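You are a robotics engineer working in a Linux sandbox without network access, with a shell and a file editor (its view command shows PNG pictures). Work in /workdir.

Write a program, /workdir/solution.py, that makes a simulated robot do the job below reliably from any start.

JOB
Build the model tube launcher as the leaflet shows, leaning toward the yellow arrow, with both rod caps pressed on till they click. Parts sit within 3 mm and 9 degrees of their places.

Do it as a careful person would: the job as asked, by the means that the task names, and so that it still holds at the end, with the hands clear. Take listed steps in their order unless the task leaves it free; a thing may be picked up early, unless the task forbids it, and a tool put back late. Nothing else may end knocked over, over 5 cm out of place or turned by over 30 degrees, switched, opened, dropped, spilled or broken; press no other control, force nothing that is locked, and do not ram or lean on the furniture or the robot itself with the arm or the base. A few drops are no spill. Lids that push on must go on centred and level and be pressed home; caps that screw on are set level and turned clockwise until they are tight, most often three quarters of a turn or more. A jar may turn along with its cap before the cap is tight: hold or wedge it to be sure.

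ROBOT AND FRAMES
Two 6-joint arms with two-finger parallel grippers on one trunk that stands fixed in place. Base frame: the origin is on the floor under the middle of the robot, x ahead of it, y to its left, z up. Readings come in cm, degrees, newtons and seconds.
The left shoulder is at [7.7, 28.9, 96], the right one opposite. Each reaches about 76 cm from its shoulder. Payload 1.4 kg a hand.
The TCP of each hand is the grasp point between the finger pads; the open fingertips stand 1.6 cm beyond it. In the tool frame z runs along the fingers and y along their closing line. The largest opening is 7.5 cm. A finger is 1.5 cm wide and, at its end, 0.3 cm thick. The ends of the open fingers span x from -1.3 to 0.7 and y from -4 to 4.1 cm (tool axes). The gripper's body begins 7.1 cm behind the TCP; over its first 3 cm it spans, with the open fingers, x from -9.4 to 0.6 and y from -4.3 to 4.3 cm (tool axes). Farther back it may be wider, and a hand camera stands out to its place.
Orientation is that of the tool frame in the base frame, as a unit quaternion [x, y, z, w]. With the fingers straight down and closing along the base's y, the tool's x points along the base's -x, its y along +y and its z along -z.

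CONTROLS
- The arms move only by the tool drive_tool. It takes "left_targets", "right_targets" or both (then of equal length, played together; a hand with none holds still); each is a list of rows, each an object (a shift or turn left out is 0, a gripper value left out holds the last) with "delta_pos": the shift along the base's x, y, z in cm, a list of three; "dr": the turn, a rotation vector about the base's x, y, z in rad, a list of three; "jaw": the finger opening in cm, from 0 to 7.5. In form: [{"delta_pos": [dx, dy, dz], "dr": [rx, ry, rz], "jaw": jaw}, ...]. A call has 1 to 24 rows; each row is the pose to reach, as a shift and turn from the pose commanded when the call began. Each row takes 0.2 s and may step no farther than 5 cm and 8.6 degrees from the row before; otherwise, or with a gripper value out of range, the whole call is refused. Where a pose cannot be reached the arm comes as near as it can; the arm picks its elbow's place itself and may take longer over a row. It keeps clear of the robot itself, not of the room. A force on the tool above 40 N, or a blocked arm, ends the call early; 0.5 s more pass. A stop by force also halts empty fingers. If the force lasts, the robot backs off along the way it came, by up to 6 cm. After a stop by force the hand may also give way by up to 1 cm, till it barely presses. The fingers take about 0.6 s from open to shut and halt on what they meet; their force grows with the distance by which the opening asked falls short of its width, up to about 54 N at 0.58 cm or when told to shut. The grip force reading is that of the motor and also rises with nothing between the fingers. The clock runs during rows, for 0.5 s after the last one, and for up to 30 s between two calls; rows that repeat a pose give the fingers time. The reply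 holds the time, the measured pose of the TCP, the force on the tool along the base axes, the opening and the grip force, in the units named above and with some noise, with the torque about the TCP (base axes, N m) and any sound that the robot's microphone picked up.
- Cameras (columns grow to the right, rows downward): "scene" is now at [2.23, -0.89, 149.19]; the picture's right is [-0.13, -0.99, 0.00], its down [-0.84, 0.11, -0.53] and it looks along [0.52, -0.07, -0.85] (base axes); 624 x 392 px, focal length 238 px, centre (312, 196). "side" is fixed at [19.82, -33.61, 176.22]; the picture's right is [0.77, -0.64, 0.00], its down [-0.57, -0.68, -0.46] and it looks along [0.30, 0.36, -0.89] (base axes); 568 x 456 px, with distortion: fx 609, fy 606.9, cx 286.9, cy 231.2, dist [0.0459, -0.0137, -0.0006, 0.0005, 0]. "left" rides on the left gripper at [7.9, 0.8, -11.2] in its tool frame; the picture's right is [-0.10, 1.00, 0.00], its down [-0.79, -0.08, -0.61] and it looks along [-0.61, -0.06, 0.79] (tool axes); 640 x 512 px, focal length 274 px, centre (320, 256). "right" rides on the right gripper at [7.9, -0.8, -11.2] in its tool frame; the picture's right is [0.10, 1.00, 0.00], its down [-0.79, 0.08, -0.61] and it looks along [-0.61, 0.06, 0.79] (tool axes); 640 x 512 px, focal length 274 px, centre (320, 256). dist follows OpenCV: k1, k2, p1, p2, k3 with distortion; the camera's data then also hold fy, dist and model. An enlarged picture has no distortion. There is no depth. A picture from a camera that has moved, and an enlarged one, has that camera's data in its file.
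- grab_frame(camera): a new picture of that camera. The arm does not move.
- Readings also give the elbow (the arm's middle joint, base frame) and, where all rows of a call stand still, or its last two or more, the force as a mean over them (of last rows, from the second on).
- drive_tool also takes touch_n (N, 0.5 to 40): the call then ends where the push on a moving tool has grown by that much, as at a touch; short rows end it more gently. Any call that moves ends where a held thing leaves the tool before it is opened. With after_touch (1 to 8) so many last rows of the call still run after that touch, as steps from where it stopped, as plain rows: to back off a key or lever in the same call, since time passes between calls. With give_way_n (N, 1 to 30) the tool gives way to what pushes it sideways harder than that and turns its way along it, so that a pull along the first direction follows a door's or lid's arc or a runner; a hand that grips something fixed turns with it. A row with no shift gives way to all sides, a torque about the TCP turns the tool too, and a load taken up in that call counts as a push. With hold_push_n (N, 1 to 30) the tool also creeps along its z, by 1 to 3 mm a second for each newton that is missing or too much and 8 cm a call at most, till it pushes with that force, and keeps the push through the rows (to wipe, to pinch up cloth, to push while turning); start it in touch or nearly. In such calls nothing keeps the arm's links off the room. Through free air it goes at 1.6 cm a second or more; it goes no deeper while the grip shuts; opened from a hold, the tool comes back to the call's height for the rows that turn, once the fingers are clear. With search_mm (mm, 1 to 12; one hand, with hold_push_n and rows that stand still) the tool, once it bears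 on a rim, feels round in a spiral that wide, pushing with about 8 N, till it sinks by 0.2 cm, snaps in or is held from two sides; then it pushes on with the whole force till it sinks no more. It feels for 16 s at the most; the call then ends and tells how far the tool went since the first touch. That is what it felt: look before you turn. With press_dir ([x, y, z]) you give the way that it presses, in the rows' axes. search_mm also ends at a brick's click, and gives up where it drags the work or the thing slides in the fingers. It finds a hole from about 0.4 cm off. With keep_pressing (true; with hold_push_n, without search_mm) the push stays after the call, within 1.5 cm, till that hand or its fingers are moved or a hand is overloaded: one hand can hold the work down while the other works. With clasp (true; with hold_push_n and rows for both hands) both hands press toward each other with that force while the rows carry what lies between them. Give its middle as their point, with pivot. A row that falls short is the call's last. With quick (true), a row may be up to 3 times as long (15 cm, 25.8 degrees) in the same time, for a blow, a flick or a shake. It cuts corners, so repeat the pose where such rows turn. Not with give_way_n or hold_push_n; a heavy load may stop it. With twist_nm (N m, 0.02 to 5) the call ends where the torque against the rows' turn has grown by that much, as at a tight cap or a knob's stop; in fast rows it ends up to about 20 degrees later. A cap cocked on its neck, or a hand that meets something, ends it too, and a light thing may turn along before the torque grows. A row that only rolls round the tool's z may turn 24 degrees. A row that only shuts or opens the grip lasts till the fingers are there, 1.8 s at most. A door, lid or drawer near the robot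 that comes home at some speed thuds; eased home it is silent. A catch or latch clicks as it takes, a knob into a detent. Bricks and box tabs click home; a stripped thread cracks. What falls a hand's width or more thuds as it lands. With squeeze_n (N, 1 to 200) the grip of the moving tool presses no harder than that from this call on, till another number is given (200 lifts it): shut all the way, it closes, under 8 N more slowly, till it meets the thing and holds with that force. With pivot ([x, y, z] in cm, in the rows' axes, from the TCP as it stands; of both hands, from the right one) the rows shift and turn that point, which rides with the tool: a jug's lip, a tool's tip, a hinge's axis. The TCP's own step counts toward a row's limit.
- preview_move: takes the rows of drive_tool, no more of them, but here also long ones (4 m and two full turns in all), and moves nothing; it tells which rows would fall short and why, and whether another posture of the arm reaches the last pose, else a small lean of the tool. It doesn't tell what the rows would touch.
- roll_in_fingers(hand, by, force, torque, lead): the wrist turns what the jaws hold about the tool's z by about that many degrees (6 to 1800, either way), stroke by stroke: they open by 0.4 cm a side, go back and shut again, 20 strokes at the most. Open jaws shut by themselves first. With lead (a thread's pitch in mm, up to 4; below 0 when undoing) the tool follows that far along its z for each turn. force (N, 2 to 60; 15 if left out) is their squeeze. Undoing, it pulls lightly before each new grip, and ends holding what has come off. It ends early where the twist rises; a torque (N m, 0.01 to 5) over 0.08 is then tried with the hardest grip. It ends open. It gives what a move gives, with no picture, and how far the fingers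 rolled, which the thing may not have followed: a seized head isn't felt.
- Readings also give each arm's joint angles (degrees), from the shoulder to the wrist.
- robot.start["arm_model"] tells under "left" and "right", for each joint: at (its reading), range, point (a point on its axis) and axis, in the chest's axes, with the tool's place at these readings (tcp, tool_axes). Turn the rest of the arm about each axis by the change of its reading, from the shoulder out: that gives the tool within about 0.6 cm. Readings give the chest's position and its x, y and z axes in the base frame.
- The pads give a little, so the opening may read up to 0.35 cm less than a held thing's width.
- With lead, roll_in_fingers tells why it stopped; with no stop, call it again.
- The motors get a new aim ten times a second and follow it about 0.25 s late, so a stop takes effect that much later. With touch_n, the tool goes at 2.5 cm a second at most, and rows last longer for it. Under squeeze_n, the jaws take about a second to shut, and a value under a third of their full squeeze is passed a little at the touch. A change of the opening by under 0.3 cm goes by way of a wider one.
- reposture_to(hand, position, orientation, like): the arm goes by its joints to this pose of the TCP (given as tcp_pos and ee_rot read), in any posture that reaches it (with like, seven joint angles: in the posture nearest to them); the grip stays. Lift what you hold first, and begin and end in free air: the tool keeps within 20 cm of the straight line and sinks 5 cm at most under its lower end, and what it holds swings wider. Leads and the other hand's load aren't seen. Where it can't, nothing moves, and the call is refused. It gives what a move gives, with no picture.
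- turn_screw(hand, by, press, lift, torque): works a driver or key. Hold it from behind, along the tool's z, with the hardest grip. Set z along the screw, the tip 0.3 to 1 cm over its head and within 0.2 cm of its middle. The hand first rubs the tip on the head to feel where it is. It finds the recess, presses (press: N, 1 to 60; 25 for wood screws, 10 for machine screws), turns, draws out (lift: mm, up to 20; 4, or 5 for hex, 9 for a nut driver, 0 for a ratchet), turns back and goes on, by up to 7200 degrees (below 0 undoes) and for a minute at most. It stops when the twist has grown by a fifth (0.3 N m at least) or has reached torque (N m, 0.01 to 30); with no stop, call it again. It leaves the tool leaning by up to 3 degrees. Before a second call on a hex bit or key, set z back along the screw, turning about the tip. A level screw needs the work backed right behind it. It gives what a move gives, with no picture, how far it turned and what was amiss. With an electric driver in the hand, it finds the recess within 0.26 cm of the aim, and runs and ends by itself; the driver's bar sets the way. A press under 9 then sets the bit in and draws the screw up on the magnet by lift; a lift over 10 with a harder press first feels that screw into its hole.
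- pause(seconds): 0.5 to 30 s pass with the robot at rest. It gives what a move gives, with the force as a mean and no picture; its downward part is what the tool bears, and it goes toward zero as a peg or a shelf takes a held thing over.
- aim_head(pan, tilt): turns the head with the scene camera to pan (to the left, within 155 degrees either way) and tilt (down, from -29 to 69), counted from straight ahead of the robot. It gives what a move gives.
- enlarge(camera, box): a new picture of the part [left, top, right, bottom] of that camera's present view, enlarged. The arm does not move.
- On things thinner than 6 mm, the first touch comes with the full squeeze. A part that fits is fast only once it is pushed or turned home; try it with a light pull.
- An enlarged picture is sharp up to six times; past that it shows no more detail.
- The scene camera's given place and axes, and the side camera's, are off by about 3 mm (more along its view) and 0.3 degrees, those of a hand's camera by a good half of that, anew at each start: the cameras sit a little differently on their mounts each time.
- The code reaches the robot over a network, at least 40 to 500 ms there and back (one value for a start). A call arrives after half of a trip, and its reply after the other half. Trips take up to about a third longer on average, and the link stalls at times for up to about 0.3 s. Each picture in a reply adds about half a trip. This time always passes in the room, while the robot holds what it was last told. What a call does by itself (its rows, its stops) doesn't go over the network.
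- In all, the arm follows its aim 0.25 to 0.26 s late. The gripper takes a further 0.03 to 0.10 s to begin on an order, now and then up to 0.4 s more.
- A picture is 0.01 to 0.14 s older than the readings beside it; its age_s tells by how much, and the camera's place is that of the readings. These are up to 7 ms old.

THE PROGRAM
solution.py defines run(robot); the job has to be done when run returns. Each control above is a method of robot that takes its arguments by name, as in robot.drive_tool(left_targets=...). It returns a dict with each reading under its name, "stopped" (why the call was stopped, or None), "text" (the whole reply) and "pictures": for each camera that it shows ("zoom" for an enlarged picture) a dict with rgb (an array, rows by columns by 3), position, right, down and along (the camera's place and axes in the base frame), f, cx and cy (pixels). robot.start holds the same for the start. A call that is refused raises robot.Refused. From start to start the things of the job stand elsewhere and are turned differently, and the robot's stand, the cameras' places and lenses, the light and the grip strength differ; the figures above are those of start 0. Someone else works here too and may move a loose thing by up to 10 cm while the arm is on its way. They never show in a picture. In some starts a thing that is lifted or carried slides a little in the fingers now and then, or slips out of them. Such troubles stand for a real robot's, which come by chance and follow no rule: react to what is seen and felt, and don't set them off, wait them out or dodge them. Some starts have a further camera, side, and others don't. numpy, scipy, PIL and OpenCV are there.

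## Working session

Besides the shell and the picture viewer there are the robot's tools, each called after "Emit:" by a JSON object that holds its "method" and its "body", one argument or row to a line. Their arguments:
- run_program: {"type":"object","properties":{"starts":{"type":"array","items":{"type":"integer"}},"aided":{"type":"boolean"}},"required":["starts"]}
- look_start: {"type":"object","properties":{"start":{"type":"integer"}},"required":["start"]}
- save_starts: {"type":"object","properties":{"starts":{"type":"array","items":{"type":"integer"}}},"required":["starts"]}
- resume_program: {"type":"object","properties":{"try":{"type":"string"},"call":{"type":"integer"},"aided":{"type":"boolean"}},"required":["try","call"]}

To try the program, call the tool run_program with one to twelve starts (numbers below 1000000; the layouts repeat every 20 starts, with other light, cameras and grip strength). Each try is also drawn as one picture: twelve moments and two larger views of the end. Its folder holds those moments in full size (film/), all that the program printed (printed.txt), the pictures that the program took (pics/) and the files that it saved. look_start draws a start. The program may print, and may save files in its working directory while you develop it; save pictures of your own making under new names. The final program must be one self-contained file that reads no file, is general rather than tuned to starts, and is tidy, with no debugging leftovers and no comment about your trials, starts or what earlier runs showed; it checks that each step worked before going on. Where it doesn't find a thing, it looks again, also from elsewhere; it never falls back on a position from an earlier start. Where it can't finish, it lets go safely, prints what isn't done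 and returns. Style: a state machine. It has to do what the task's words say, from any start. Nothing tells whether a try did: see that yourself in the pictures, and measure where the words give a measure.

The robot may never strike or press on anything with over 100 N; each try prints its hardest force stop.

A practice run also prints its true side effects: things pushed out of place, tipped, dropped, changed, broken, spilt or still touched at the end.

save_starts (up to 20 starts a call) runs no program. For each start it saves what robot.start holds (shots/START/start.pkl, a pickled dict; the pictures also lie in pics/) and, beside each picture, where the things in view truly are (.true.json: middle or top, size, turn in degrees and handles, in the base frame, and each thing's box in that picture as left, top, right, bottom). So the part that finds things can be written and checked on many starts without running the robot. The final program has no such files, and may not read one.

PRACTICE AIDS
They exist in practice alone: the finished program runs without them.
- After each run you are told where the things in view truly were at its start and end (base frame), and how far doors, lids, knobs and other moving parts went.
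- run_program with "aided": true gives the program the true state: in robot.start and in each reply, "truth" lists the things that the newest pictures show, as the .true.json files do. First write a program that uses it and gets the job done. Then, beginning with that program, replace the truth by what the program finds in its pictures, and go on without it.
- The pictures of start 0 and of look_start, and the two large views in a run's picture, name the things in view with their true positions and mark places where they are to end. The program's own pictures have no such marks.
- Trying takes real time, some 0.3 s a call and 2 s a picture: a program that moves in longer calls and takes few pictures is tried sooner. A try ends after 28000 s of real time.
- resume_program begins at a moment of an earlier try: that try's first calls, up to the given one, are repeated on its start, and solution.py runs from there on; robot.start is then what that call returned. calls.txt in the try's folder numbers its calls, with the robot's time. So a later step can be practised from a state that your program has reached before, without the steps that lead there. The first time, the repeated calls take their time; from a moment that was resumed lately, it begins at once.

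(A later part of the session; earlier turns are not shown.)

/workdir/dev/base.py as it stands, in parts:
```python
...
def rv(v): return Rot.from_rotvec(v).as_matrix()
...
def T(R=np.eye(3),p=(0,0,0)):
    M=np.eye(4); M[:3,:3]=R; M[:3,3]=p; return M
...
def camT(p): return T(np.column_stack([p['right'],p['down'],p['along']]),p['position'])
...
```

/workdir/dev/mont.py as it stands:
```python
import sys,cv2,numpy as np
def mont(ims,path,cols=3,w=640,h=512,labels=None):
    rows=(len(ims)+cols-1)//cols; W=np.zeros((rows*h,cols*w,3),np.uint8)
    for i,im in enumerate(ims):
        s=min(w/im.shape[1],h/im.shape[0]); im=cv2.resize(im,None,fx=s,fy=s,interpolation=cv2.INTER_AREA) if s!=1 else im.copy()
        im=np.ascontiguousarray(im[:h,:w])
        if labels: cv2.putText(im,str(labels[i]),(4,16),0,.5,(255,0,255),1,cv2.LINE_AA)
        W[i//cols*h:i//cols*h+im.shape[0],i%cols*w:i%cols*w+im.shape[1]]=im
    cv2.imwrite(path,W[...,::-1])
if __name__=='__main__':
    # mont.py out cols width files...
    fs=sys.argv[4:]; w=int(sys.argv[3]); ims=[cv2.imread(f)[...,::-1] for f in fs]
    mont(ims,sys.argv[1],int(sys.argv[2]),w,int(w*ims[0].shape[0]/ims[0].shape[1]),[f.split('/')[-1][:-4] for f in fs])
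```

View /workdir/pics/m0.png

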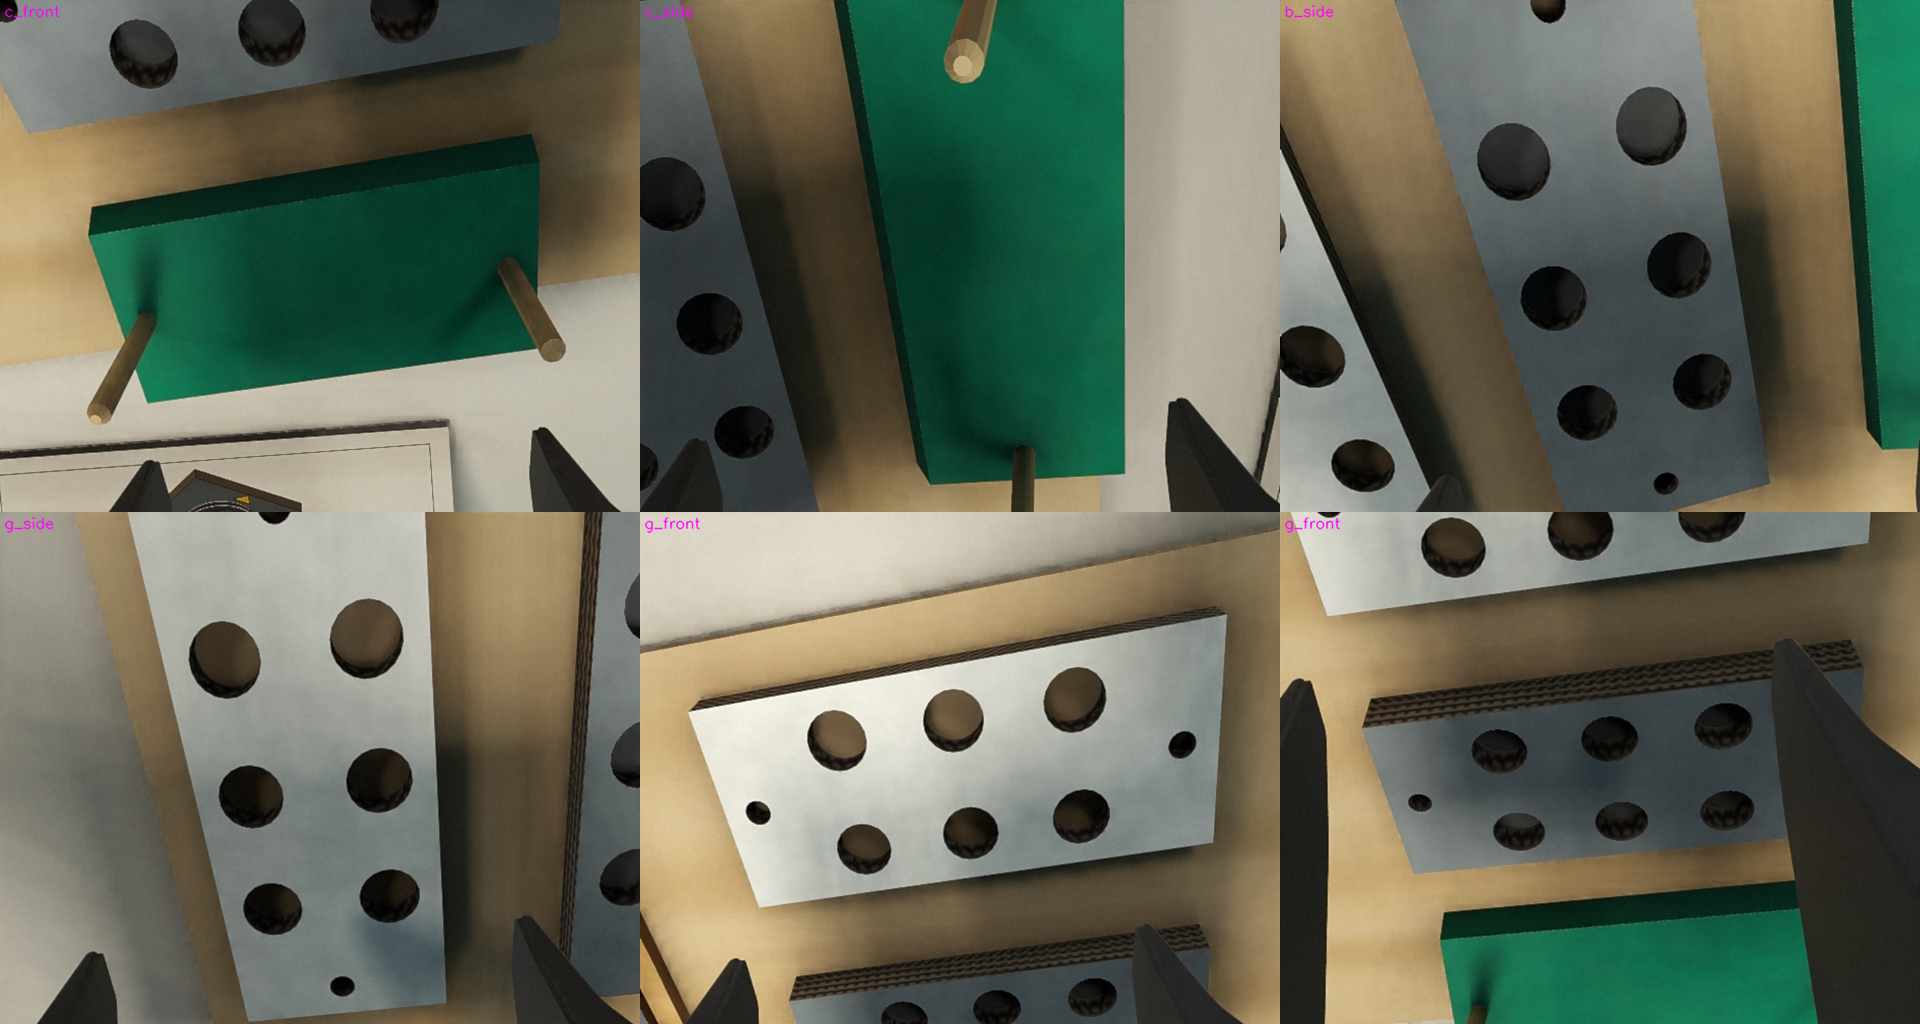

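View /workdir/pics/m1.png

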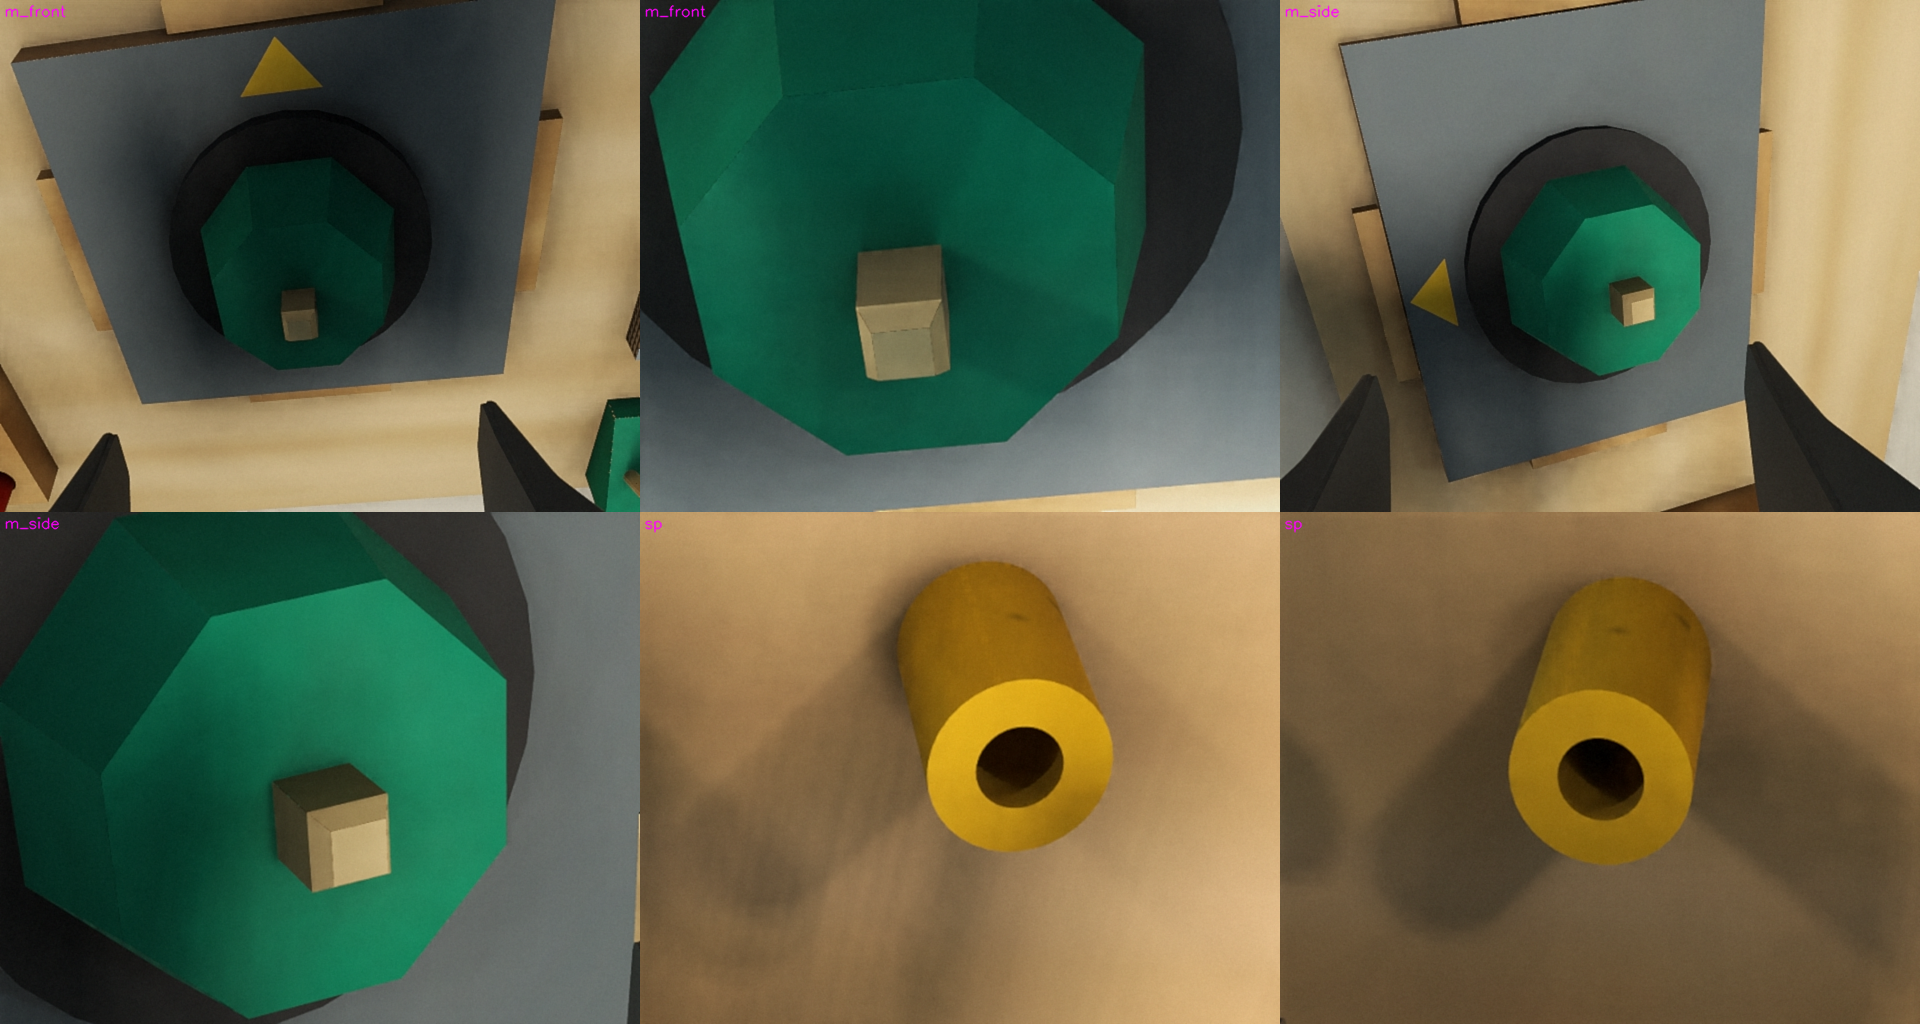

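View /workdir/pics/m2.png

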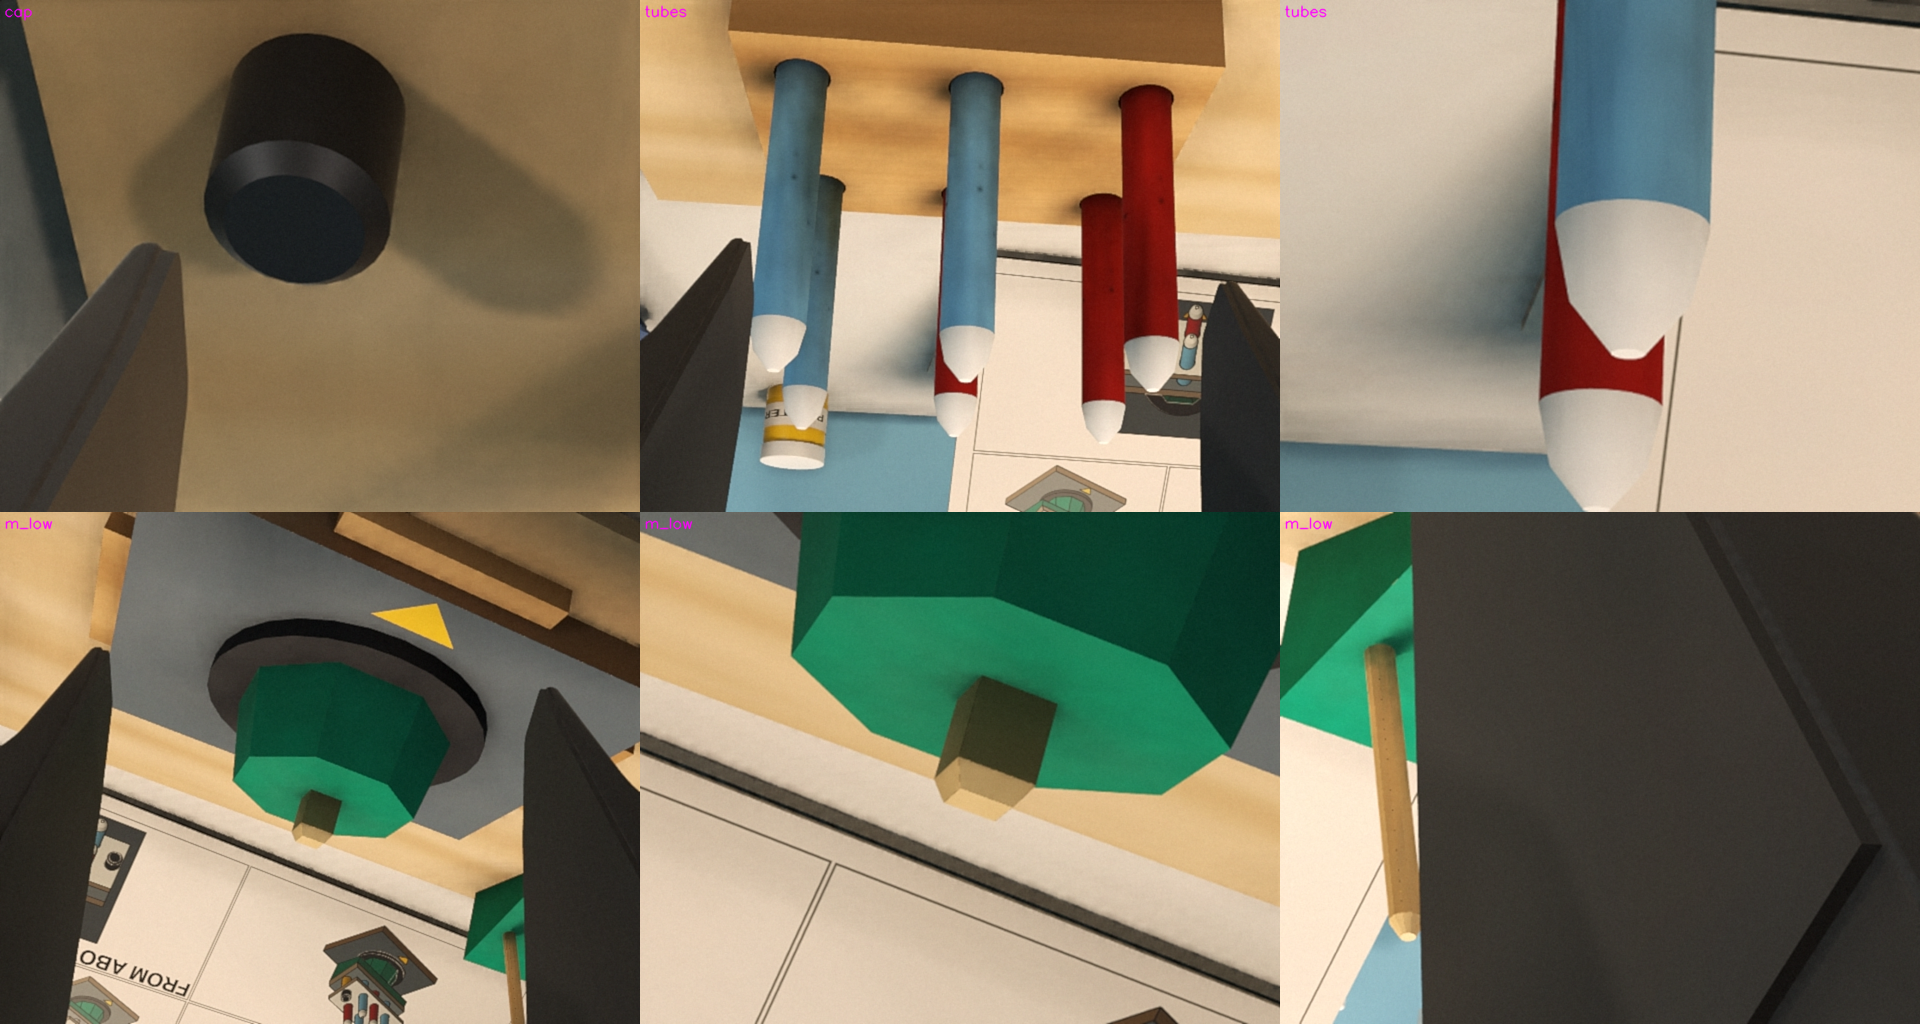

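```bash
cd /workdir/dev; cat > geo0.py <<'E'
from base import *
import pickle,cv2,json
from scipy.optimize import least_squares
np.set_printoptions(precision=3,suppress=True,linewidth=150)
P=pickle.load(open('../runs/005_start0/photos.pkl','rb'))
Z=[z for r in P for z in r['zoom']]
for i in (0,1,7): print({k:v for k,v in Z[i].items() if k!='rgb'})
print({k:v for k,v in P[0]['pic'].items() if k!='rgb'})
H,_=cv2.findHomography(np.float32([(689,712),(1227,615),(1213,842),(759,907)]),np.float32([(-2.8,-6.5),(-2.8,6.5),(2.8,6.5),(2.8,-6.5)]))
print(cv2.perspectiveTransform(np.float32([[(837,740),(953,720),(1075,699),(864,848),(971,832),(1081,815),(758,813),(1182,744),(923,722),(983,718),(746,812),(770,813)]]),H))
def pc(Tc,z,X):
    c=(np.array(X,float)-Tc[:3,3])@Tc[:3,:3]; return c[:,:2]/c[:,2:]*z['f']+[z['cx'],z['cy']]
def ba(obs,fn,p0):
    names=list(p0); ids=sorted(obs)
    def cams(x): return {i:camT(Z[i]) if False else camT(Z[i])@T(rv(x[6*k:6*k+3]),x[6*k+3:6*k+6]) for k,i in enumerate(ids)}
    def res(x):
        pts=fn(dict(zip(names,x[6*len(ids):]))); C=cams(x); r=[]
        for i in ids:
            off=obs[i][0]
            r.append((pc(C[i],Z[i],[pts[k] for k in obs[i][1]])-(np.array(list(obs[i][1].values()))-off)).ravel())
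        return np.concatenate(r+[x[:6*len(ids)]*.3])
    s=least_squares(res,np.r_[np.zeros(6*len(ids)),list(p0.values())])
    print('rms',np.sqrt(np.mean(s.fun**2)),dict(zip(names,np.round(s.x[6*len(ids):],3).tolist())))
    for k,i in enumerate(ids): print(i,np.degrees(s.x[6*k:6*k+3]),s.x[6*k+3:6*k+6])
def mount(p):
    o=np.array([48.5,3,74.8]); d={}
    for n,(a,b) in dict(FR=(-1,-1),FL=(-1,1),BL=(1,1),BR=(1,-1)).items():
        d['b'+n]=(6.5*a,7.5*b,p['h0']); d['b0'+n]=(6.5*a,7.5*b,0)
        d['p0'+n]=(p['pw']*a,p['pw']*b,p['h2']); d['p1'+n]=(p['pw']*a,p['pw']*b,p['h3']); d['p2'+n]=(p['pt']*a,p['pt']*b,5.9)
    for k in range(8):
        an=np.radians(22.5+45*k); d[f'o{k}']=(p['r2']*np.cos(an),p['r2']*np.sin(an),p['h2']); d[f'l{k}']=(p['r1']*np.cos(an),p['r1']*np.sin(an),p['h1'])
    d['a0']=(p['a0'],0,p['ha']); d['aR']=(p['a1'],-p['aw'],p['ha']); d['aL']=(p['a1'],p['aw'],p['ha'])
    return {k:o+v for k,v in d.items()}
obs={6:((0,0),dict(bFR=(12,63),bBR=(142,403),bBL=(503,374),b0FR=(22,48),a0=(274,37),aR=(240,97),aL=(322,86),l4=(246,167),l3=(332,157),l2=(394,208),l5=(201,231),o7=(278,369),o0=(339,365),p0FR=(282,290),p0FL=(314,288))),
7:((640,0),dict(o4=(783,97),o3=(973,78),o2=(1113,183),o1=(1118,337),o0=(1007,441),o7=(846,455),l5=(650,96),l2=(1143,42),p0FR=(858,252),p0FL=(940,245),p1FR=(856,307),p1FL=(941,300),p2FR=(873,334),p2FL=(930,328),p2BR=(877,380))),
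8:((1280,0),dict(bFL=(1339,44),bFR=(1449,482),a0=(1411,302),aL=(1444,258),aR=(1458,326))),
9:((0,512),dict(o0=(507,680),o1=(386,578),o2=(211,617),o3=(101,774),o5=(248,1018),o6=(402,978),o7=(507,845),p0FL=(273,781),p0BL=(350,764),p1FL=(307,812),p1BL=(388,793),p2FL=(331,828),p2BL=(387,815),p2BR=(391,872),p1FR=(312,891))),
17:((640,512),dict(o5=(832,597),o4=(994,598),o3=(1168,664),o2=(1229,747),o1=(1163,794),o6=(792,656),o7=(872,732),p0FR=(982,675),p0FL=(1057,705),p1FR=(960,757),p1FL=(1036,785),p1BR=(935,777),p2BL=(997,821)))}
ba(obs,mount,dict(h0=1,h1=1.5,h2=4.5,h3=5.6,pw=.5,pt=.35,r1=3.4,r2=2.9,a0=-6.3,a1=-4.8,aw=1.1,ha=1.))
def cradle(p):
    o=np.array([p['x0'],22,74.8]); d={}; a=np.array([-np.sin(np.radians(25)),0,np.cos(np.radians(25))])
    for n,b in (('R',-1),('L',1)):
        d['f0'+n]=(p['xf0'],6.5*b,0); d['f1'+n]=(p['xf1'],6.5*b,p['hf']); d['b1'+n]=(p['xb1'],6.5*b,p['hb'])
        d['tip'+n]=(p['tx'],p['ty']*b,p['tz'])
    return {k:o+v for k,v in d.items()}
obs={0:((0,0),dict(f0R=(93,207),f0L=(532,134),f1R=(89,235),f1L=(539,161),b1R=(147,402),tipR=(96,420),tipL=(554,354))),
1:((640,0),dict(f0R=(917,463),f1R=(930,484),b1R=(1124,473),tipL=(962,66)))}
for n,f in ((8,'008_zoom'),):
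    z=json.load(open(f'../runs/002_start0/pics/{f}.json')); Z.append({k:np.array(v) if isinstance(v,list) else v for k,v in z.items()})
obs[len(Z)-1]=((0,0),dict(f0L=(268,122),f1L=(268,108),b1L=(329,45),b1R=(464,180),f1R=(399,245),f0R=(400,257),tipL=(267,52),tipR=(387,174)))
ba(obs,lambda p:cradle(dict(p,x0=0,xf0=57.3)),dict(xf1=57.3,hf=1.5,xb1=63,hb=4,tx=57.5,ty=5.3,tz=8.4))
E
python3 geo0.py
```

```text
{'position': array([44.01, 22.88, 93.96]), 'right': array([0.079, 0.995, 0.061]), 'down': array([ 0.42 , -0.089,  0.903]), 'along': array([ 0.904, -0.045, -0.425]), 'f': 725.6, 'cx': 342.5, 'cy': 537.2, 'age_s': 0.031}
{'position': array([52.14, 30.09, 97.1 ]), 'right': array([ 0.928, -0.09 ,  0.36 ]), 'down': array([-0.29 , -0.781,  0.553]), 'along': array([ 0.232, -0.618, -0.752]), 'f': 898.6, 'cx': 293.8, 'cy': 534.3, 'age_s': 0.029}
{'position': array([35.22,  3.55, 98.37]), 'right': array([ 0.067,  0.998, -0.013]), 'down': array([ 0.611, -0.03 ,  0.791]), 'along': array([ 0.789, -0.061, -0.611]), 'f': 1807.5, 'cx': 258.0, 'cy': 804.6, 'age_s': 0.027}
{'position': array([43.99, 22.84, 93.93]), 'right': array([0.076, 0.995, 0.061]), 'down': array([ 0.421, -0.088,  0.903]), 'along': array([ 0.904, -0.043, -0.426]), 'f': 274.0, 'cx': 320.0, 'cy': 256.0, 'age_s': 0.038}
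[[[-1.531 -3.004]
  [-1.536 -0.017]
  [-1.54   2.998]
  [ 1.461 -2.997]
  [ 1.465  0.012]
  [ 1.454  2.993]
  [ 0.009 -5.615]
  [-0.02   5.588]
  [-1.61  -0.764]
  [-1.462  0.727]
  [-0.07  -5.93 ]
  [ 0.061 -5.291]]]
rms 0.6450834975839633 {'h0': 1.154, 'h1': 1.803, 'h2': 4.502, 'h3': 5.595, 'pw': 0.497, 'pt': 0.349, 'r1': 3.4, 'r2': 2.798, 'a0': -6.298, 'a1': -4.926, 'aw': 1.2, 'ha': 1.266}
6 [ 1.701 -2.149  1.98 ] [1.11  0.137 0.224]
7 [ 1.344 -2.012  2.133] [ 1.043 -0.05   0.171]
8 [ 0.226 -3.16   1.459] [ 0.652 -0.889  0.363]
9 [ 0.663 -3.287  1.269] [ 0.771 -0.729  0.311]
17 [-0.177 -0.401  1.287] [-0.152 -0.099  0.468]
rms 0.4611558153107662 {'xf1': 57.308, 'hf': 1.212, 'xb1': 62.313, 'hb': 3.476, 'tx': 57.267, 'ty': 5.589, 'tz': 8.019}
0 [ 2.061 -3.013  1.55 ] [ 0.869 -0.164 -0.492]
1 [-1.147 -3.295  0.745] [ 0.106 -0.809  0.12 ]
19 [-0.289 -0.062  0.167] [-0.292 -0.287 -0.743]
```

```bash
cd /workdir/dev; cat > p1_geom.py <<'E'
"""Builds the model tube launcher with two arms, guided by the head and hand cameras.

Every part has a small solid model whose edges are fitted to the pictures. The arms'
own readings are only good to some millimetres and degrees, so each grasp and each
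fit is aimed by where the hand's camera sees the part and its place.
Lengths are in cm, angles in degrees unless a rotation vector is meant.
"""
import cv2
import numpy as np
from scipy.spatial import ConvexHull
from scipy.spatial.transform import Rotation

inv = np.linalg.inv
norm = np.linalg.norm
X, Y, Z = np.eye(3)


# ---------------------------------------------------------------- poses

def turn(vector):
    """Rotation matrix of a rotation vector (rad)."""
    return cv2.Rodrigues(np.asarray(vector, float))[0]


def turn_vector(matrix):
    return Rotation.from_matrix(matrix[:3, :3]).as_rotvec()


def pose(rotation=np.eye(3), position=(0, 0, 0)):
    out = np.eye(4)
    out[:3, :3] = rotation
    out[:3, 3] = position
    return out


def shift(x=0.0, y=0.0, z=0.0):
    return pose(position=(x, y, z))


def spin(axis, degrees):
    return pose(turn(np.radians(degrees) * np.asarray(axis)))


def apply(transform, points):
    return np.asarray(points, float) @ transform[:3, :3].T + transform[:3, 3]


def unit(vector):
    vector = np.asarray(vector, float)
    return vector / np.maximum(norm(vector, axis=-1, keepdims=True), 1e-12)


def angle(a, b):
    return np.degrees(np.arccos(np.clip(unit(a) @ unit(b), -1, 1)))


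def swing(a, b):
    """The least rotation that takes direction a to direction b."""
    return turn(unit(np.cross(a, b)) * np.radians(angle(a, b)))


def heading(transform):
    return np.degrees(np.arctan2(transform[1, 0], transform[0, 0]))


# ---------------------------------------------------------------- solid models

class Shape:
    """Points along a thing's edges, and the convex solids that it is made of."""

    def __init__(self):
        self.point = np.zeros((0, 3))
        self.tangent = np.zeros((0, 3))
        self.faces = np.zeros((0, 2, 3))
        self.cones = []
        self.solids = []

    def _edge(self, point, tangent, first, second):
        point, tangent, first, second = np.broadcast_arrays(point, tangent, first, second)
        self.point = np.vstack([self.point, point])
        self.tangent = np.vstack([self.tangent, unit(tangent)])
        self.faces = np.vstack([self.faces, np.stack([first, second], 1)])

    def line(self, a, b, first, second, pitch=0.25):
        a, b = np.asarray(a, float), np.asarray(b, float)
        count = max(2, int(round(norm(b - a) / pitch)))
        along = (np.arange(count)[:, None] + 0.75) / (count + 0.5)
        self._edge(a + along * (b - a), b - a, first, second)
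        return self

    def solid(self, corners):
        corners = np.asarray(corners, float)
        planes = np.unique(ConvexHull(corners).equations.round(5), axis=0)
        middle = corners.mean(0)
        self.solids.append((planes, middle, norm(corners - middle, axis=1).max()))
        return self

    def block(self, lower, upper, pitch=0.25):
        """A convex block between two outlines of equally many corners."""
        lower, upper = np.asarray(lower, float), np.asarray(upper, float)
        middle = (lower.mean(0) + upper.mean(0)) / 2

        def outward(a, b, c):
            normal = unit(np.cross(b - a, c - a))
            return normal * np.sign(normal @ (a - middle))

        count = len(lower)
        sides = [outward(lower[i], lower[(i + 1) % count], upper[i]) for i in range(count)]
        for i, side in enumerate(sides):
            j = (i + 1) % count
            self.line(lower[i], lower[j], side, outward(*lower[:3]), pitch)
            self.line(upper[i], upper[j], side, outward(*upper[:3]), pitch)
            self.line(lower[i], upper[i], side, sides[i - 1], pitch)
        return self.solid(np.vstack([lower, upper]))

    def circle(self, x, y, z, radius, first=(0, 1), second=(0, 1), count=24):
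        """A rim about z; the normals of the faces that meet in it are (radial, axial)."""
        radial = ring(1.0, 0.0, count)
        self._edge(radial * radius + (x, y, z), np.cross(Z, radial),
                   first[0] * radial + first[1] * Z, second[0] * radial + second[1] * Z)
        return self

    def lathe(self, profile, rims, y=0.0, count=24):
        """A convex round body from (radius, z) pairs; rims lists those that show as edges."""
        steps = np.diff(np.asarray(profile, float), axis=0)
        normals = [(0, -1)] + [unit((dz, -dr)) for dr, dz in steps] + [(0, 1)]
        for i in rims:
            self.circle(0, y, profile[i][1], profile[i][0], normals[i], normals[i + 1], count)
        for (r0, z0), (r1, z1) in zip(profile, profile[1:]):
            self.cones.append((np.array([0, y, z0]), np.array([0, y, z1]), r0, r1))
        return self.solid(np.vstack([ring(r, z, 12) + y * Y for r, z in profile]))

    def add(self, other, place=np.eye(4)):
        rotation = place[:3, :3]
        self._edge(apply(place, other.point), other.tangent @ rotation.T,
                   other.faces[:, 0] @ rotation.T, other.faces[:, 1] @ rotation.T)
        self.cones += [(apply(place, a), apply(place, b), r0, r1) for a, b, r0, r1 in other.cones]
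        self.solids += [(planes @ inv(place), apply(place, middle), radius)
                        for planes, middle, radius in other.solids]
        return self

    def outline(self, eye):
        """Points and tangents of the edges and outlines that show from eye."""
        sight = unit(eye - self.point)
        facing = np.einsum('nkc,nc->nk', self.faces, sight)
        sliver = (facing.min(1) > 0) & (facing.min(1) < 0.06)
        shown = (facing.max(1) > 0.06) & ~sliver
        points, tangents = [self.point[shown]], [self.tangent[shown]]
        for a, b, r0, r1 in self.cones:
            length = norm(b - a)
            axis = (b - a) / length
            height = (eye - a) @ axis
            across = eye - a - height * axis
            cosine = (r0 + (r1 - r0) * height / length) / max(norm(across), 1e-6)
            if abs(cosine) >= 0.98:
                continue
            count = max(2, int(round(length / 0.18)))
            along = (np.arange(count)[:, None] + 0.5) / count
            for side in (-1, 1):
                radial = cosine * unit(across) + side * np.sqrt(1 - cosine ** 2) * np.cross(axis, unit(across))
                start, end = a + r0 * radial, b + r1 * radial
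                points.append(start + along * (end - start))
                tangents.append(np.tile(unit(end - start), (count, 1)))
        points, tangents = np.vstack(points), np.vstack(tangents)
        free = ~self.hides(points, eye, -0.03)
        return points[free], tangents[free]

    def hides(self, points, eye, margin):
        """Which points lie behind (or in) this thing, grown by margin, as seen from eye."""
        hidden = np.zeros(len(points), bool)
        rays = eye - points
        sight = unit(rays)
        for planes, middle, radius in self.solids:
            near = np.flatnonzero(norm(np.cross(middle - points, sight), axis=1) < radius + abs(margin))
            depth = points[near] @ planes[:, :3].T + planes[:, 3] - margin
            rate = rays[near] @ planes[:, :3].T
            rate[np.abs(rate) < 1e-9] = 1e-9
            reach = -depth / rate
            enter = np.where(rate < 0, reach, 0).max(1, initial=0)
            leave = np.where(rate > 0, reach, 1).min(1, initial=1)
            hidden[near[enter < leave]] = True
        return hidden


def ring(radius, z, count):
    angles = (np.arange(count) + 0.5) * 2 * np.pi / count
    return np.column_stack([radius * np.cos(angles), radius * np.sin(angles), np.full(count, z)])


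def square(half_x, half_y, z):
    return [(-half_x, -half_y, z), (half_x, -half_y, z), (half_x, half_y, z), (-half_x, half_y, z)]


E
cat > p3_fit.py <<'E'
# ---------------------------------------------------------------- fitting models to pictures

class Picture:
    """A picture with its camera. Poses called 'seen' are in this camera's frame."""

    def __init__(self, data):
        self.rgb = np.asarray(data['rgb'], np.float32)
        self.f = float(data['f'])
        self.centre = np.array([data['cx'], data['cy']], float) - 0.5
        axes = np.column_stack([data['right'], data['down'], data['along']])
        self.camera = pose(Rotation.from_matrix(axes).as_matrix(), data['position'])
        self.size = np.array(self.rgb.shape[1::-1])
        self.smooth = cv2.GaussianBlur(self.rgb, (0, 0), 0.8)
        self.maps = {}

    def pixels(self, points):
        points = np.asarray(points, float)
        return points[..., :2] / np.maximum(points[..., 2:], 0.5) * self.f + self.centre

    def rays(self, pixels):
        flat = (np.asarray(pixels, float) - self.centre) / self.f
        return np.concatenate([flat, np.ones_like(flat[..., :1])], -1)

    def inside(self, pixels, border=3):
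        return np.all((pixels >= border) & (pixels < self.size - border), -1)

    def colours(self, pixels):
        pixels = np.asarray(pixels, np.float32)
        grid = pixels.reshape(len(pixels), -1, 2)
        out = cv2.remap(self.smooth, grid, None, cv2.INTER_LINEAR, borderMode=cv2.BORDER_REPLICATE)
        return out.reshape(pixels.shape[:-1] + (3,))

    def edges(self, shape, seen, blockers=()):
        """The model's edge points that show: in the camera's frame, in pixels, and their normals."""
        points, tangents = shape.outline(inv(seen)[:3, 3])
        points, tangents = apply(seen, points), tangents @ seen[:3, :3].T
        pixels = self.pixels(points)
        along = self.pixels(points + 0.01 * tangents) - pixels
        keep = self.inside(pixels) & (points[:, 2] > 2) & (norm(along, axis=1) * points[:, 2] > 0.002 * self.f)
        for other, place, margin in blockers:
            back = inv(place)
            keep[keep] = ~other.hides(apply(back, points[keep]), back[:3, 3], margin)
        along = unit(along[keep])
        return points[keep], pixels[keep], np.column_stack([along[:, 1], -along[:, 0]])

    def edge_offsets(self, pixels, normals, reach):
        """How far along its normal each point is from the likeliest edge, and that edge's contrast."""
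        steps = np.arange(-int(reach) - 3, int(reach) + 4)
        along = normals[:, ::-1] * (-1, 1)
        line = pixels[:, None] + steps[:, None] * normals[:, None]
        profile = sum(self.colours(line + k * along[:, None]) for k in (-1.5, 0, 1.5)) / 3
        slope = norm(profile[:, 2:] - profile[:, :-2], axis=2)
        contrast = slope / (norm(profile[:, 1:-1], axis=2) + 60)
        left, middle, right = slope[:, :-2], slope[:, 1:-1], slope[:, 2:]
        peak = (middle > left) & (middle >= right) & (contrast[:, 1:-1] > 0.02)
        place = steps[2:-2] + 0.5 * (left - right) / np.minimum(left - 2 * middle + right, -1e-6)
        merit = peak * np.sqrt(np.minimum(contrast[:, 1:-1], 0.25)) * np.exp(-(steps[2:-2] / (reach + 0.5)) ** 2)
        rows, best = np.arange(len(pixels)), merit.argmax(1)
        found = merit[rows, best] > 0
        return np.where(found, place[rows, best], 99.0), found * contrast[rows, best + 1]

    def edge_maps(self, scale):
        """For eight directions, how much a shrunken picture shows an edge across that direction."""
        if scale not in self.maps:
            small = cv2.resize(self.smooth, None, fx=1 / scale, fy=1 / scale, interpolation=cv2.INTER_AREA)
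            level = norm(small, axis=2) + 60
            gx, gy = (cv2.Sobel(small, cv2.CV_32F, *d) / 4 for d in ((1, 0), (0, 1)))
            whole = np.sqrt((gx ** 2 + gy ** 2).sum(2)) + 1e-3
            strength = np.clip((whole / level - 0.02) / 0.08, 0, 1)
            layers = []
            for a in np.arange(8) * np.pi / 8:
                share = norm(gx * float(np.cos(a)) + gy * float(np.sin(a)), axis=2) / whole
                layer = cv2.dilate(strength * share ** 10, np.ones((2, 2)))
                layer = cv2.GaussianBlur(layer, (0, 0), 0.9)
                layers.append(layer - 0.7 * cv2.blur(layer, (15, 15)))
            self.maps[scale] = layers
        return self.maps[scale]


class Fit:
    """A fitted pose: share of the model's edge points that lie on edges, and how many those are."""

    def __init__(self, seen, share=0.0, count=0, spread=np.full(6, np.inf)):
        self.seen, self.share, self.count, self.spread = seen, share, count, spread


def refine(picture, shape, seen, blockers=(), expected=None, frame=None,
           sigma=(4, 4, 4, 1, 1, 1), reaches=(8, 6, 4, 3, 2, 2)):
    """Moves a model onto the edges near it.

    It is drawn toward the expected pose; sigma tells how far that may be off, in degrees about
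    and cm along the axes of frame (the model's own if none is given).
    """
    expected = seen if expected is None else expected
    frame = expected if frame is None else frame
    back = inv(frame)
    stiffness = np.diag(1 / np.r_[np.radians(sigma[:3]), sigma[3:]] ** 2)
    for reach in reaches:
        points, pixels, normals = picture.edges(shape, seen, blockers)
        if len(points) < 8:
            return Fit(seen)
        offsets, contrast = picture.edge_offsets(pixels, normals, reach)
        pull = np.column_stack([normals, -(normals * points[:, :2]).sum(1) / points[:, 2]])
        pull = (pull * picture.f / points[:, 2:]) @ frame[:3, :3]
        rates = np.hstack([np.cross(apply(back, points), pull), pull])
        off = back @ seen @ inv(expected) @ frame
        off = np.r_[turn_vector(off), off[:3, 3]]
        step = np.zeros(6)
        for width in np.array([1.0, 0.6, 0.4, 0.3]) * reach:
            weight = 0.5 * np.minimum(contrast / 0.08, 1) / (1 + ((offsets - rates @ step) / width) ** 2) ** 2
            normal = rates.T @ (rates * weight[:, None]) + stiffness
            step = np.linalg.solve(normal, rates.T @ (weight * offsets) - stiffness @ off)
        seen = frame @ pose(turn(step[:3]), step[3:]) @ back @ seen
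    on_edge = np.abs(offsets - rates @ step) < 0.9
    spread = np.sqrt(np.diag(inv(normal)))
    return Fit(seen, on_edge.mean(), int(on_edge.sum()), np.r_[np.degrees(spread[:3]), spread[3:]])


def match(picture, shape, guesses, reach, blockers=(), keep=3):
    """Slides each guessed pose over the picture by up to reach cm; gives the best few poses."""
    found = []
    for seen in guesses:
        points, pixels, normals = picture.edges(shape, seen, blockers)
        if len(points) < 8:
            continue
        middle = points.mean(0)
        scale = int(np.clip(round(np.sqrt(pixels.var(0).sum()) / 35), 1, 4))
        layers = picture.edge_maps(scale)
        span = max(2, int(reach * picture.f / middle[2] / scale))
        height, width = layers[0].shape
        every = max(1, len(points) // 160)
        cells = ((pixels[::every] + 0.5) / scale).round().astype(int)
        ways = (np.arctan2(normals[::every, 1], normals[::every, 0]) * 8 / np.pi).round().astype(int) % 8
        score = np.zeros((2 * span + 1, 2 * span + 1), np.float32)
        for (u, v), way in zip(cells - span, ways):
            patch = layers[way][max(v, 0):min(v + 2 * span + 1, height), max(u, 0):min(u + 2 * span + 1, width)]
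            top, left = max(-v, 0), max(-u, 0)
            score[top:top + patch.shape[0], left:left + patch.shape[1]] += patch
        for _ in range(2):
            v, u = np.unravel_index(score.argmax(), score.shape)
            target = picture.rays(picture.pixels(middle) + scale * (np.array([u, v]) - span))
            found.append((score[v, u] / len(cells), pose(swing(middle, target)) @ seen))
            score[max(v - 4, 0):v + 5, max(u - 4, 0):u + 5] = -np.inf
    found.sort(key=lambda item: -item[0])
    return [seen for _, seen in found[:keep]]


def search(picture, shape, expected, reach, blockers=(), rolls=(-6, -3, 0, 3, 6), **prior):
    """Finds a model that may be up to reach cm to the side of where it is expected."""
    points = picture.edges(shape, expected, blockers)[0]
    if len(points) < 8:
        return Fit(expected)
    middle = points.mean(0)
    guesses = [shift(*(middle * depth)) @ spin(unit(middle), roll) @ expected
               for roll in rolls for depth in (-0.04, 0, 0.04)]
    starts = [expected] + match(picture, shape, guesses, reach, blockers, keep=4)
    fits = [refine(picture, shape, seen, blockers, expected, **prior) for seen in starts]
    return max(fits, key=lambda fit: fit.share * fit.count)


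E
cat > models_par.py <<'E'
from p1_geom import *
exec(open('p3_fit.py').read())
def mount(p):
    s=Shape().block(square(6.5,7.5,0),square(6.5,7.5,p['h0']),.4)
    s.lathe([(p['rd'],p['h0']),(p['rd'],p['h1'])],[0,1],count=56)
    s.block(ring(p['r1'],p['h1'],8),ring(p['r2'],p['h2'],8))
    s.block(square(p['pw'],p['pw'],p['h2']),square(p['pw'],p['pw'],p['h3']),.15).block(square(p['pw'],p['pw'],p['h3']),square(p['pt'],p['pt'],5.9),.15)
    c=[(p['a0'],0,p['ha']),(p['a1'],-p['aw'],p['ha']),(p['a1'],p['aw'],p['ha'])]
    for i in range(3): s.line(c[i-1],c[i],Z,Z,.2)
    return s
def cradle(p):
    t=np.tan(np.radians(25)); w=p['w']
    s=Shape().block(square(w,6.5,0),[(x,y,p['h']+x*t) for x,y,_ in square(w,6.5,0)])
    rods=Shape()
    for y in(-p['ry'],p['ry']): rods.lathe([(p['r'],0),(p['r'],p['L']-p['c']),(p['rt'],p['L'])],[0,1,2],y,12)
    return s.add(rods,shift(p['rx'],0,p['h'])@spin(Y,-25))
def plate(p):
    h=p['h']; s=Shape().block(square(p['w'],p['l'],0),square(p['w'],p['l'],h))
    for x in(p['x0'],p['x1']):
        for y in(-3,0,3): s.circle(x,y,h,p['R'],count=20)
    for y in(-p['ry'],p['ry']): s.circle(p['rx'],y,h,p['r'],count=12)
    return s
def spacer(p): return Shape().lathe([(p['R'],0),(p['R'],2.6)],[0,1],count=36).circle(0,0,2.6,p['r'])
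def cap(p): return Shape().lathe([(.8,0),(.8,p['h1']),(p['r'],p['h'])],[0,1,2],count=36)
def tube(p): return Shape().lathe([(p['R'],0),(p['R'],p['h1']),(p['r2'],p['h2']),(p['r3'],10.4)],[0,1,3])
PAR=dict(mount=dict(h0=1.2,h1=1.8,h2=4.5,h3=5.6,pw=.5,pt=.35,r1=3.4,r2=2.8,a0=-6.3,a1=-4.9,aw=1.2,ha=1.25,rd=4.4),
cradle=dict(w=2.5,h=2.366,ry=5.6,r=.27,L=6.2,c=.3,rt=.14,rx=0),
guide=dict(h=1.,w=2.8,l=6.5,x0=-1.5,x1=1.5,R=.76,ry=5.6,r=.33,rx=0),
breech=dict(h=1.4,w=2.8,l=6.5,x0=-1.5,x1=1.5,R=.76,ry=5.6,r=.33,rx=0),
spacer=dict(R=.75,r=.35),cap=dict(h1=1.5,r=.6,h=1.7),tube=dict(R=.68,h1=8.8,r2=.55,h2=9.7,r3=.15))
FN=dict(mount=mount,cradle=cradle,guide=plate,breech=plate,spacer=spacer,cap=cap,tube=tube)
def draw(pic,items,scale=1):
    im=np.ascontiguousarray(np.clip(pic.rgb,0,255).astype(np.uint8))
    for shape,seen,bl in items:
        _,px,n=pic.edges(shape,seen,bl)
        if not len(px): continue
        o,c=pic.edge_offsets(px,n,2)
        for (u,v),oo in zip(px,o): cv2.circle(im,(int(round(u*16)),int(round(v*16))),16,(0,255,255) if abs(oo)<.9 else (255,0,0),-1,cv2.LINE_AA,4)
    return im
E
cat > geo1.py <<'E'
from models_par import *
import pickle,time
from mont import mont
np.set_printoptions(precision=2,suppress=True,linewidth=150)
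P=pickle.load(open('../runs/005_start0/photos.pkl','rb'))
Zs=[Picture(z) for r in P for z in r['zoom']]
L=dict(mount=[(i,(48.5,3,74.8)) for i in(6,7,8,9,16,17)],cradle=[(i,(60.5,22,74.8)) for i in (0,1)],guide=[(i,(43.1,22,74.8)) for i in(3,4)],breech=[(i,(51.9,22,74.8)) for i in(2,5)],
 spacer=[(10,(44,-10,74.8)),(11,(44,-15.5,74.8))],cap=[(12,(44,-21,74.8)),(13,(44,-26.5,74.8))],tube=[(14,(52,-16.8,75.1)),(14,(52,-12,75.1)),(14,(52,-21.6,75.1)),(15,(52,-16.8,75.1))])
ims=[]
for k,obs in L.items():
    p=dict(PAR[k]); sh=FN[k](p); seen=[]
    for i,w in obs:
        t=time.time(); e=inv(Zs[i].camera)@shift(*w); f=search(Zs[i],sh,e,2.5); seen.append(f.seen)
        C=shift(*w)@inv(f.seen); print(k,i,round(f.share,2),f.count,'rot',np.degrees(turn_vector(C@inv(Zs[i].camera))),'pos',C[:3,3]-Zs[i].camera[:3,3],round(time.time()-t,2))
    names=list(p)
    for it,reach in enumerate((8,6,4,3,2,2,2)):
        A=[];b=[];W=[]
        for j,(i,w) in enumerate(obs):
            pic=Zs[i]; pts,px,n=pic.edges(sh,seen[j]); o,c=pic.edge_offsets(px,n,reach)
            pull=np.column_stack([n,-(n*pts[:,:2]).sum(1)/pts[:,2]])*pic.f/pts[:,2:]; pl=pull@seen[j][:3,:3]
            J=np.zeros((len(pts),len(names)+6*len(obs))); J[:,len(names)+6*j:][:,:6]=np.hstack([np.cross(apply(inv(seen[j]),pts),pl),pl])
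            from scipy.spatial import cKDTree
            for a,nm in enumerate(names):
                q=dict(p); q[nm]+=1e-4; p2=pic.edges(FN[k](q),seen[j])[0]; d,ix=cKDTree(p2).query(pts)
                J[:,a]=np.where(d<1e-3,((p2[ix]-pts)*pull).sum(1)/1e-4,0)
            A.append(J);b.append(o);W.append(np.minimum(c/.08,1))
        A=np.vstack(A);b=np.concatenate(b);W=np.concatenate(W); x=np.zeros(A.shape[1])
        reg=np.diag([30 if nm not in('l',) else 1e8 for nm in names]+[100,100,100,1,1,1]*len(obs))
        for wd in np.array([1,.6,.4,.3])*reach:
            w=W/(1+((b-A@x)/wd)**2)**2; N=A.T@(A*w[:,None])+reg; x=np.linalg.solve(N,A.T@(w*b))
        for a,nm in enumerate(names): p[nm]+=x[a]
        for j in range(len(obs)): s=x[len(names)+6*j:][:6]; seen[j]=seen[j]@pose(turn(s[:3]),s[3:])
        sh=FN[k](p)
    print(k,{n:round(float(v),3) for n,v in p.items()},'inl',np.mean(abs(b-A@x)<.9))
    ims.append(draw(Zs[obs[0][0]],[(sh,seen[0],())]))
mont(ims[:2]+ims[3:],'../pics/m0.png',3,520,416)
E
python3 geo1.py
```

```text
mount 6 0.91 461 rot [ 0.44  1.47 -2.91] pos [ 0.3   1.05 -0.13] 0.11
mount 7 0.86 214 rot [ 0.36  1.48 -2.92] pos [ 0.26  1.09 -0.14] 0.11
mount 8 0.92 417 rot [ 1.32  1.97 -2.46] pos [ 0.98  0.53 -0.42] 0.13
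mount 9 0.89 215 rot [ 1.28  1.92 -2.64] pos [ 1.03  0.54 -0.45] 0.15
mount 16 0.83 397 rot [ 0.84  0.14 -0.78] pos [ 0.46 -0.05 -0.17] 0.13
mount 17 0.92 183 rot [ 0.82  0.09 -0.78] pos [ 0.49 -0.03 -0.18] 0.1
mount {'h0': 1.197, 'h1': 1.802, 'h2': 4.496, 'h3': 5.592, 'pw': 0.503, 'pt': 0.342, 'r1': 3.4, 'r2': 2.799, 'a0': -6.306, 'a1': -4.889, 'aw': 1.218, 'ha': 1.216, 'rd': 4.378} inl 0.9197588126159555
cradle 0 0.8 311 rot [ 0.54  1.34 -3.02] pos [-0.    0.75 -0.18] 0.1
cradle 1 0.82 191 rot [ 1.    1.44 -2.41] pos [ 0.71  0.11 -0.49] 0.09
cradle {'w': 2.504, 'h': 2.37, 'ry': 5.617, 'r': 0.302, 'L': 6.181, 'c': 0.304, 'rt': 0.135, 'rx': 0.019} inl 0.9740061162079511
guide 3 1.0 252 rot [-0.9   0.98 -2.46] pos [ 0.77  0.49 -0.57] 0.06
guide 4 1.0 351 rot [-1.04  1.2  -3.05] pos [ 0.28  0.78 -0.  ] 0.07
guide {'h': 0.977, 'w': 2.804, 'l': 6.5, 'x0': -1.5, 'x1': 1.498, 'R': 0.754, 'ry': 5.596, 'r': 0.331, 'rx': -0.0} inl 0.9983471074380166
breech 2 1.0 242 rot [-0.14  1.51 -2.71] pos [ 0.83  0.49 -0.55] 0.06
breech 5 0.79 283 rot [-1.02  1.05 -2.93] pos [0.17 0.72 0.01] 0.07
breech {'h': 1.359, 'w': 2.804, 'l': 6.5, 'x0': -1.495, 'x1': 1.501, 'R': 0.753, 'ry': 5.599, 'r': 0.333, 'rx': 0.002} inl 0.9176470588235294
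spacer 10 0.98 100 rot [ 0.53 -0.31 -0.  ] pos [ 0.61 -0.36 -0.26] 0.07
spacer 11 1.0 101 rot [ 0.61 -0.3  -0.  ] pos [ 0.5  -0.39 -0.28] 0.08
spacer {'R': 0.758, 'r': 0.357} inl 0.9901477832512315
cap 12 0.89 86 rot [ 1.04 -0.24 -0.  ] pos [ 0.39 -0.28 -0.17] 0.07
cap 13 0.92 87 rot [ 0.93 -0.37  0.  ] pos [ 0.33 -0.23 -0.19] 0.07
cap {'h1': 1.513, 'r': 0.6, 'h': 1.721} inl 0.9408602150537635
tube 14 0.65 104 rot [0.79 6.67 0.  ] pos [ 2.14 -0.27  1.84] 0.08
tube 14 0.67 109 rot [-0.08  3.87  0.  ] pos [ 1.62 -0.01 -0.44] 0.07
tube 14 0.6 97 rot [2.03 4.7  0.03] pos [ 1.93 -0.63  1.13] 0.1
tube 15 0.58 42 rot [ 1.19  0.35 -0.  ] pos [ 1.27 -0.31  0.04] 0.1
tube {'R': 0.732, 'h1': 8.715, 'r2': 0.619, 'h2': 9.821, 'r3': 0.16} inl 0.6733576642335767
```

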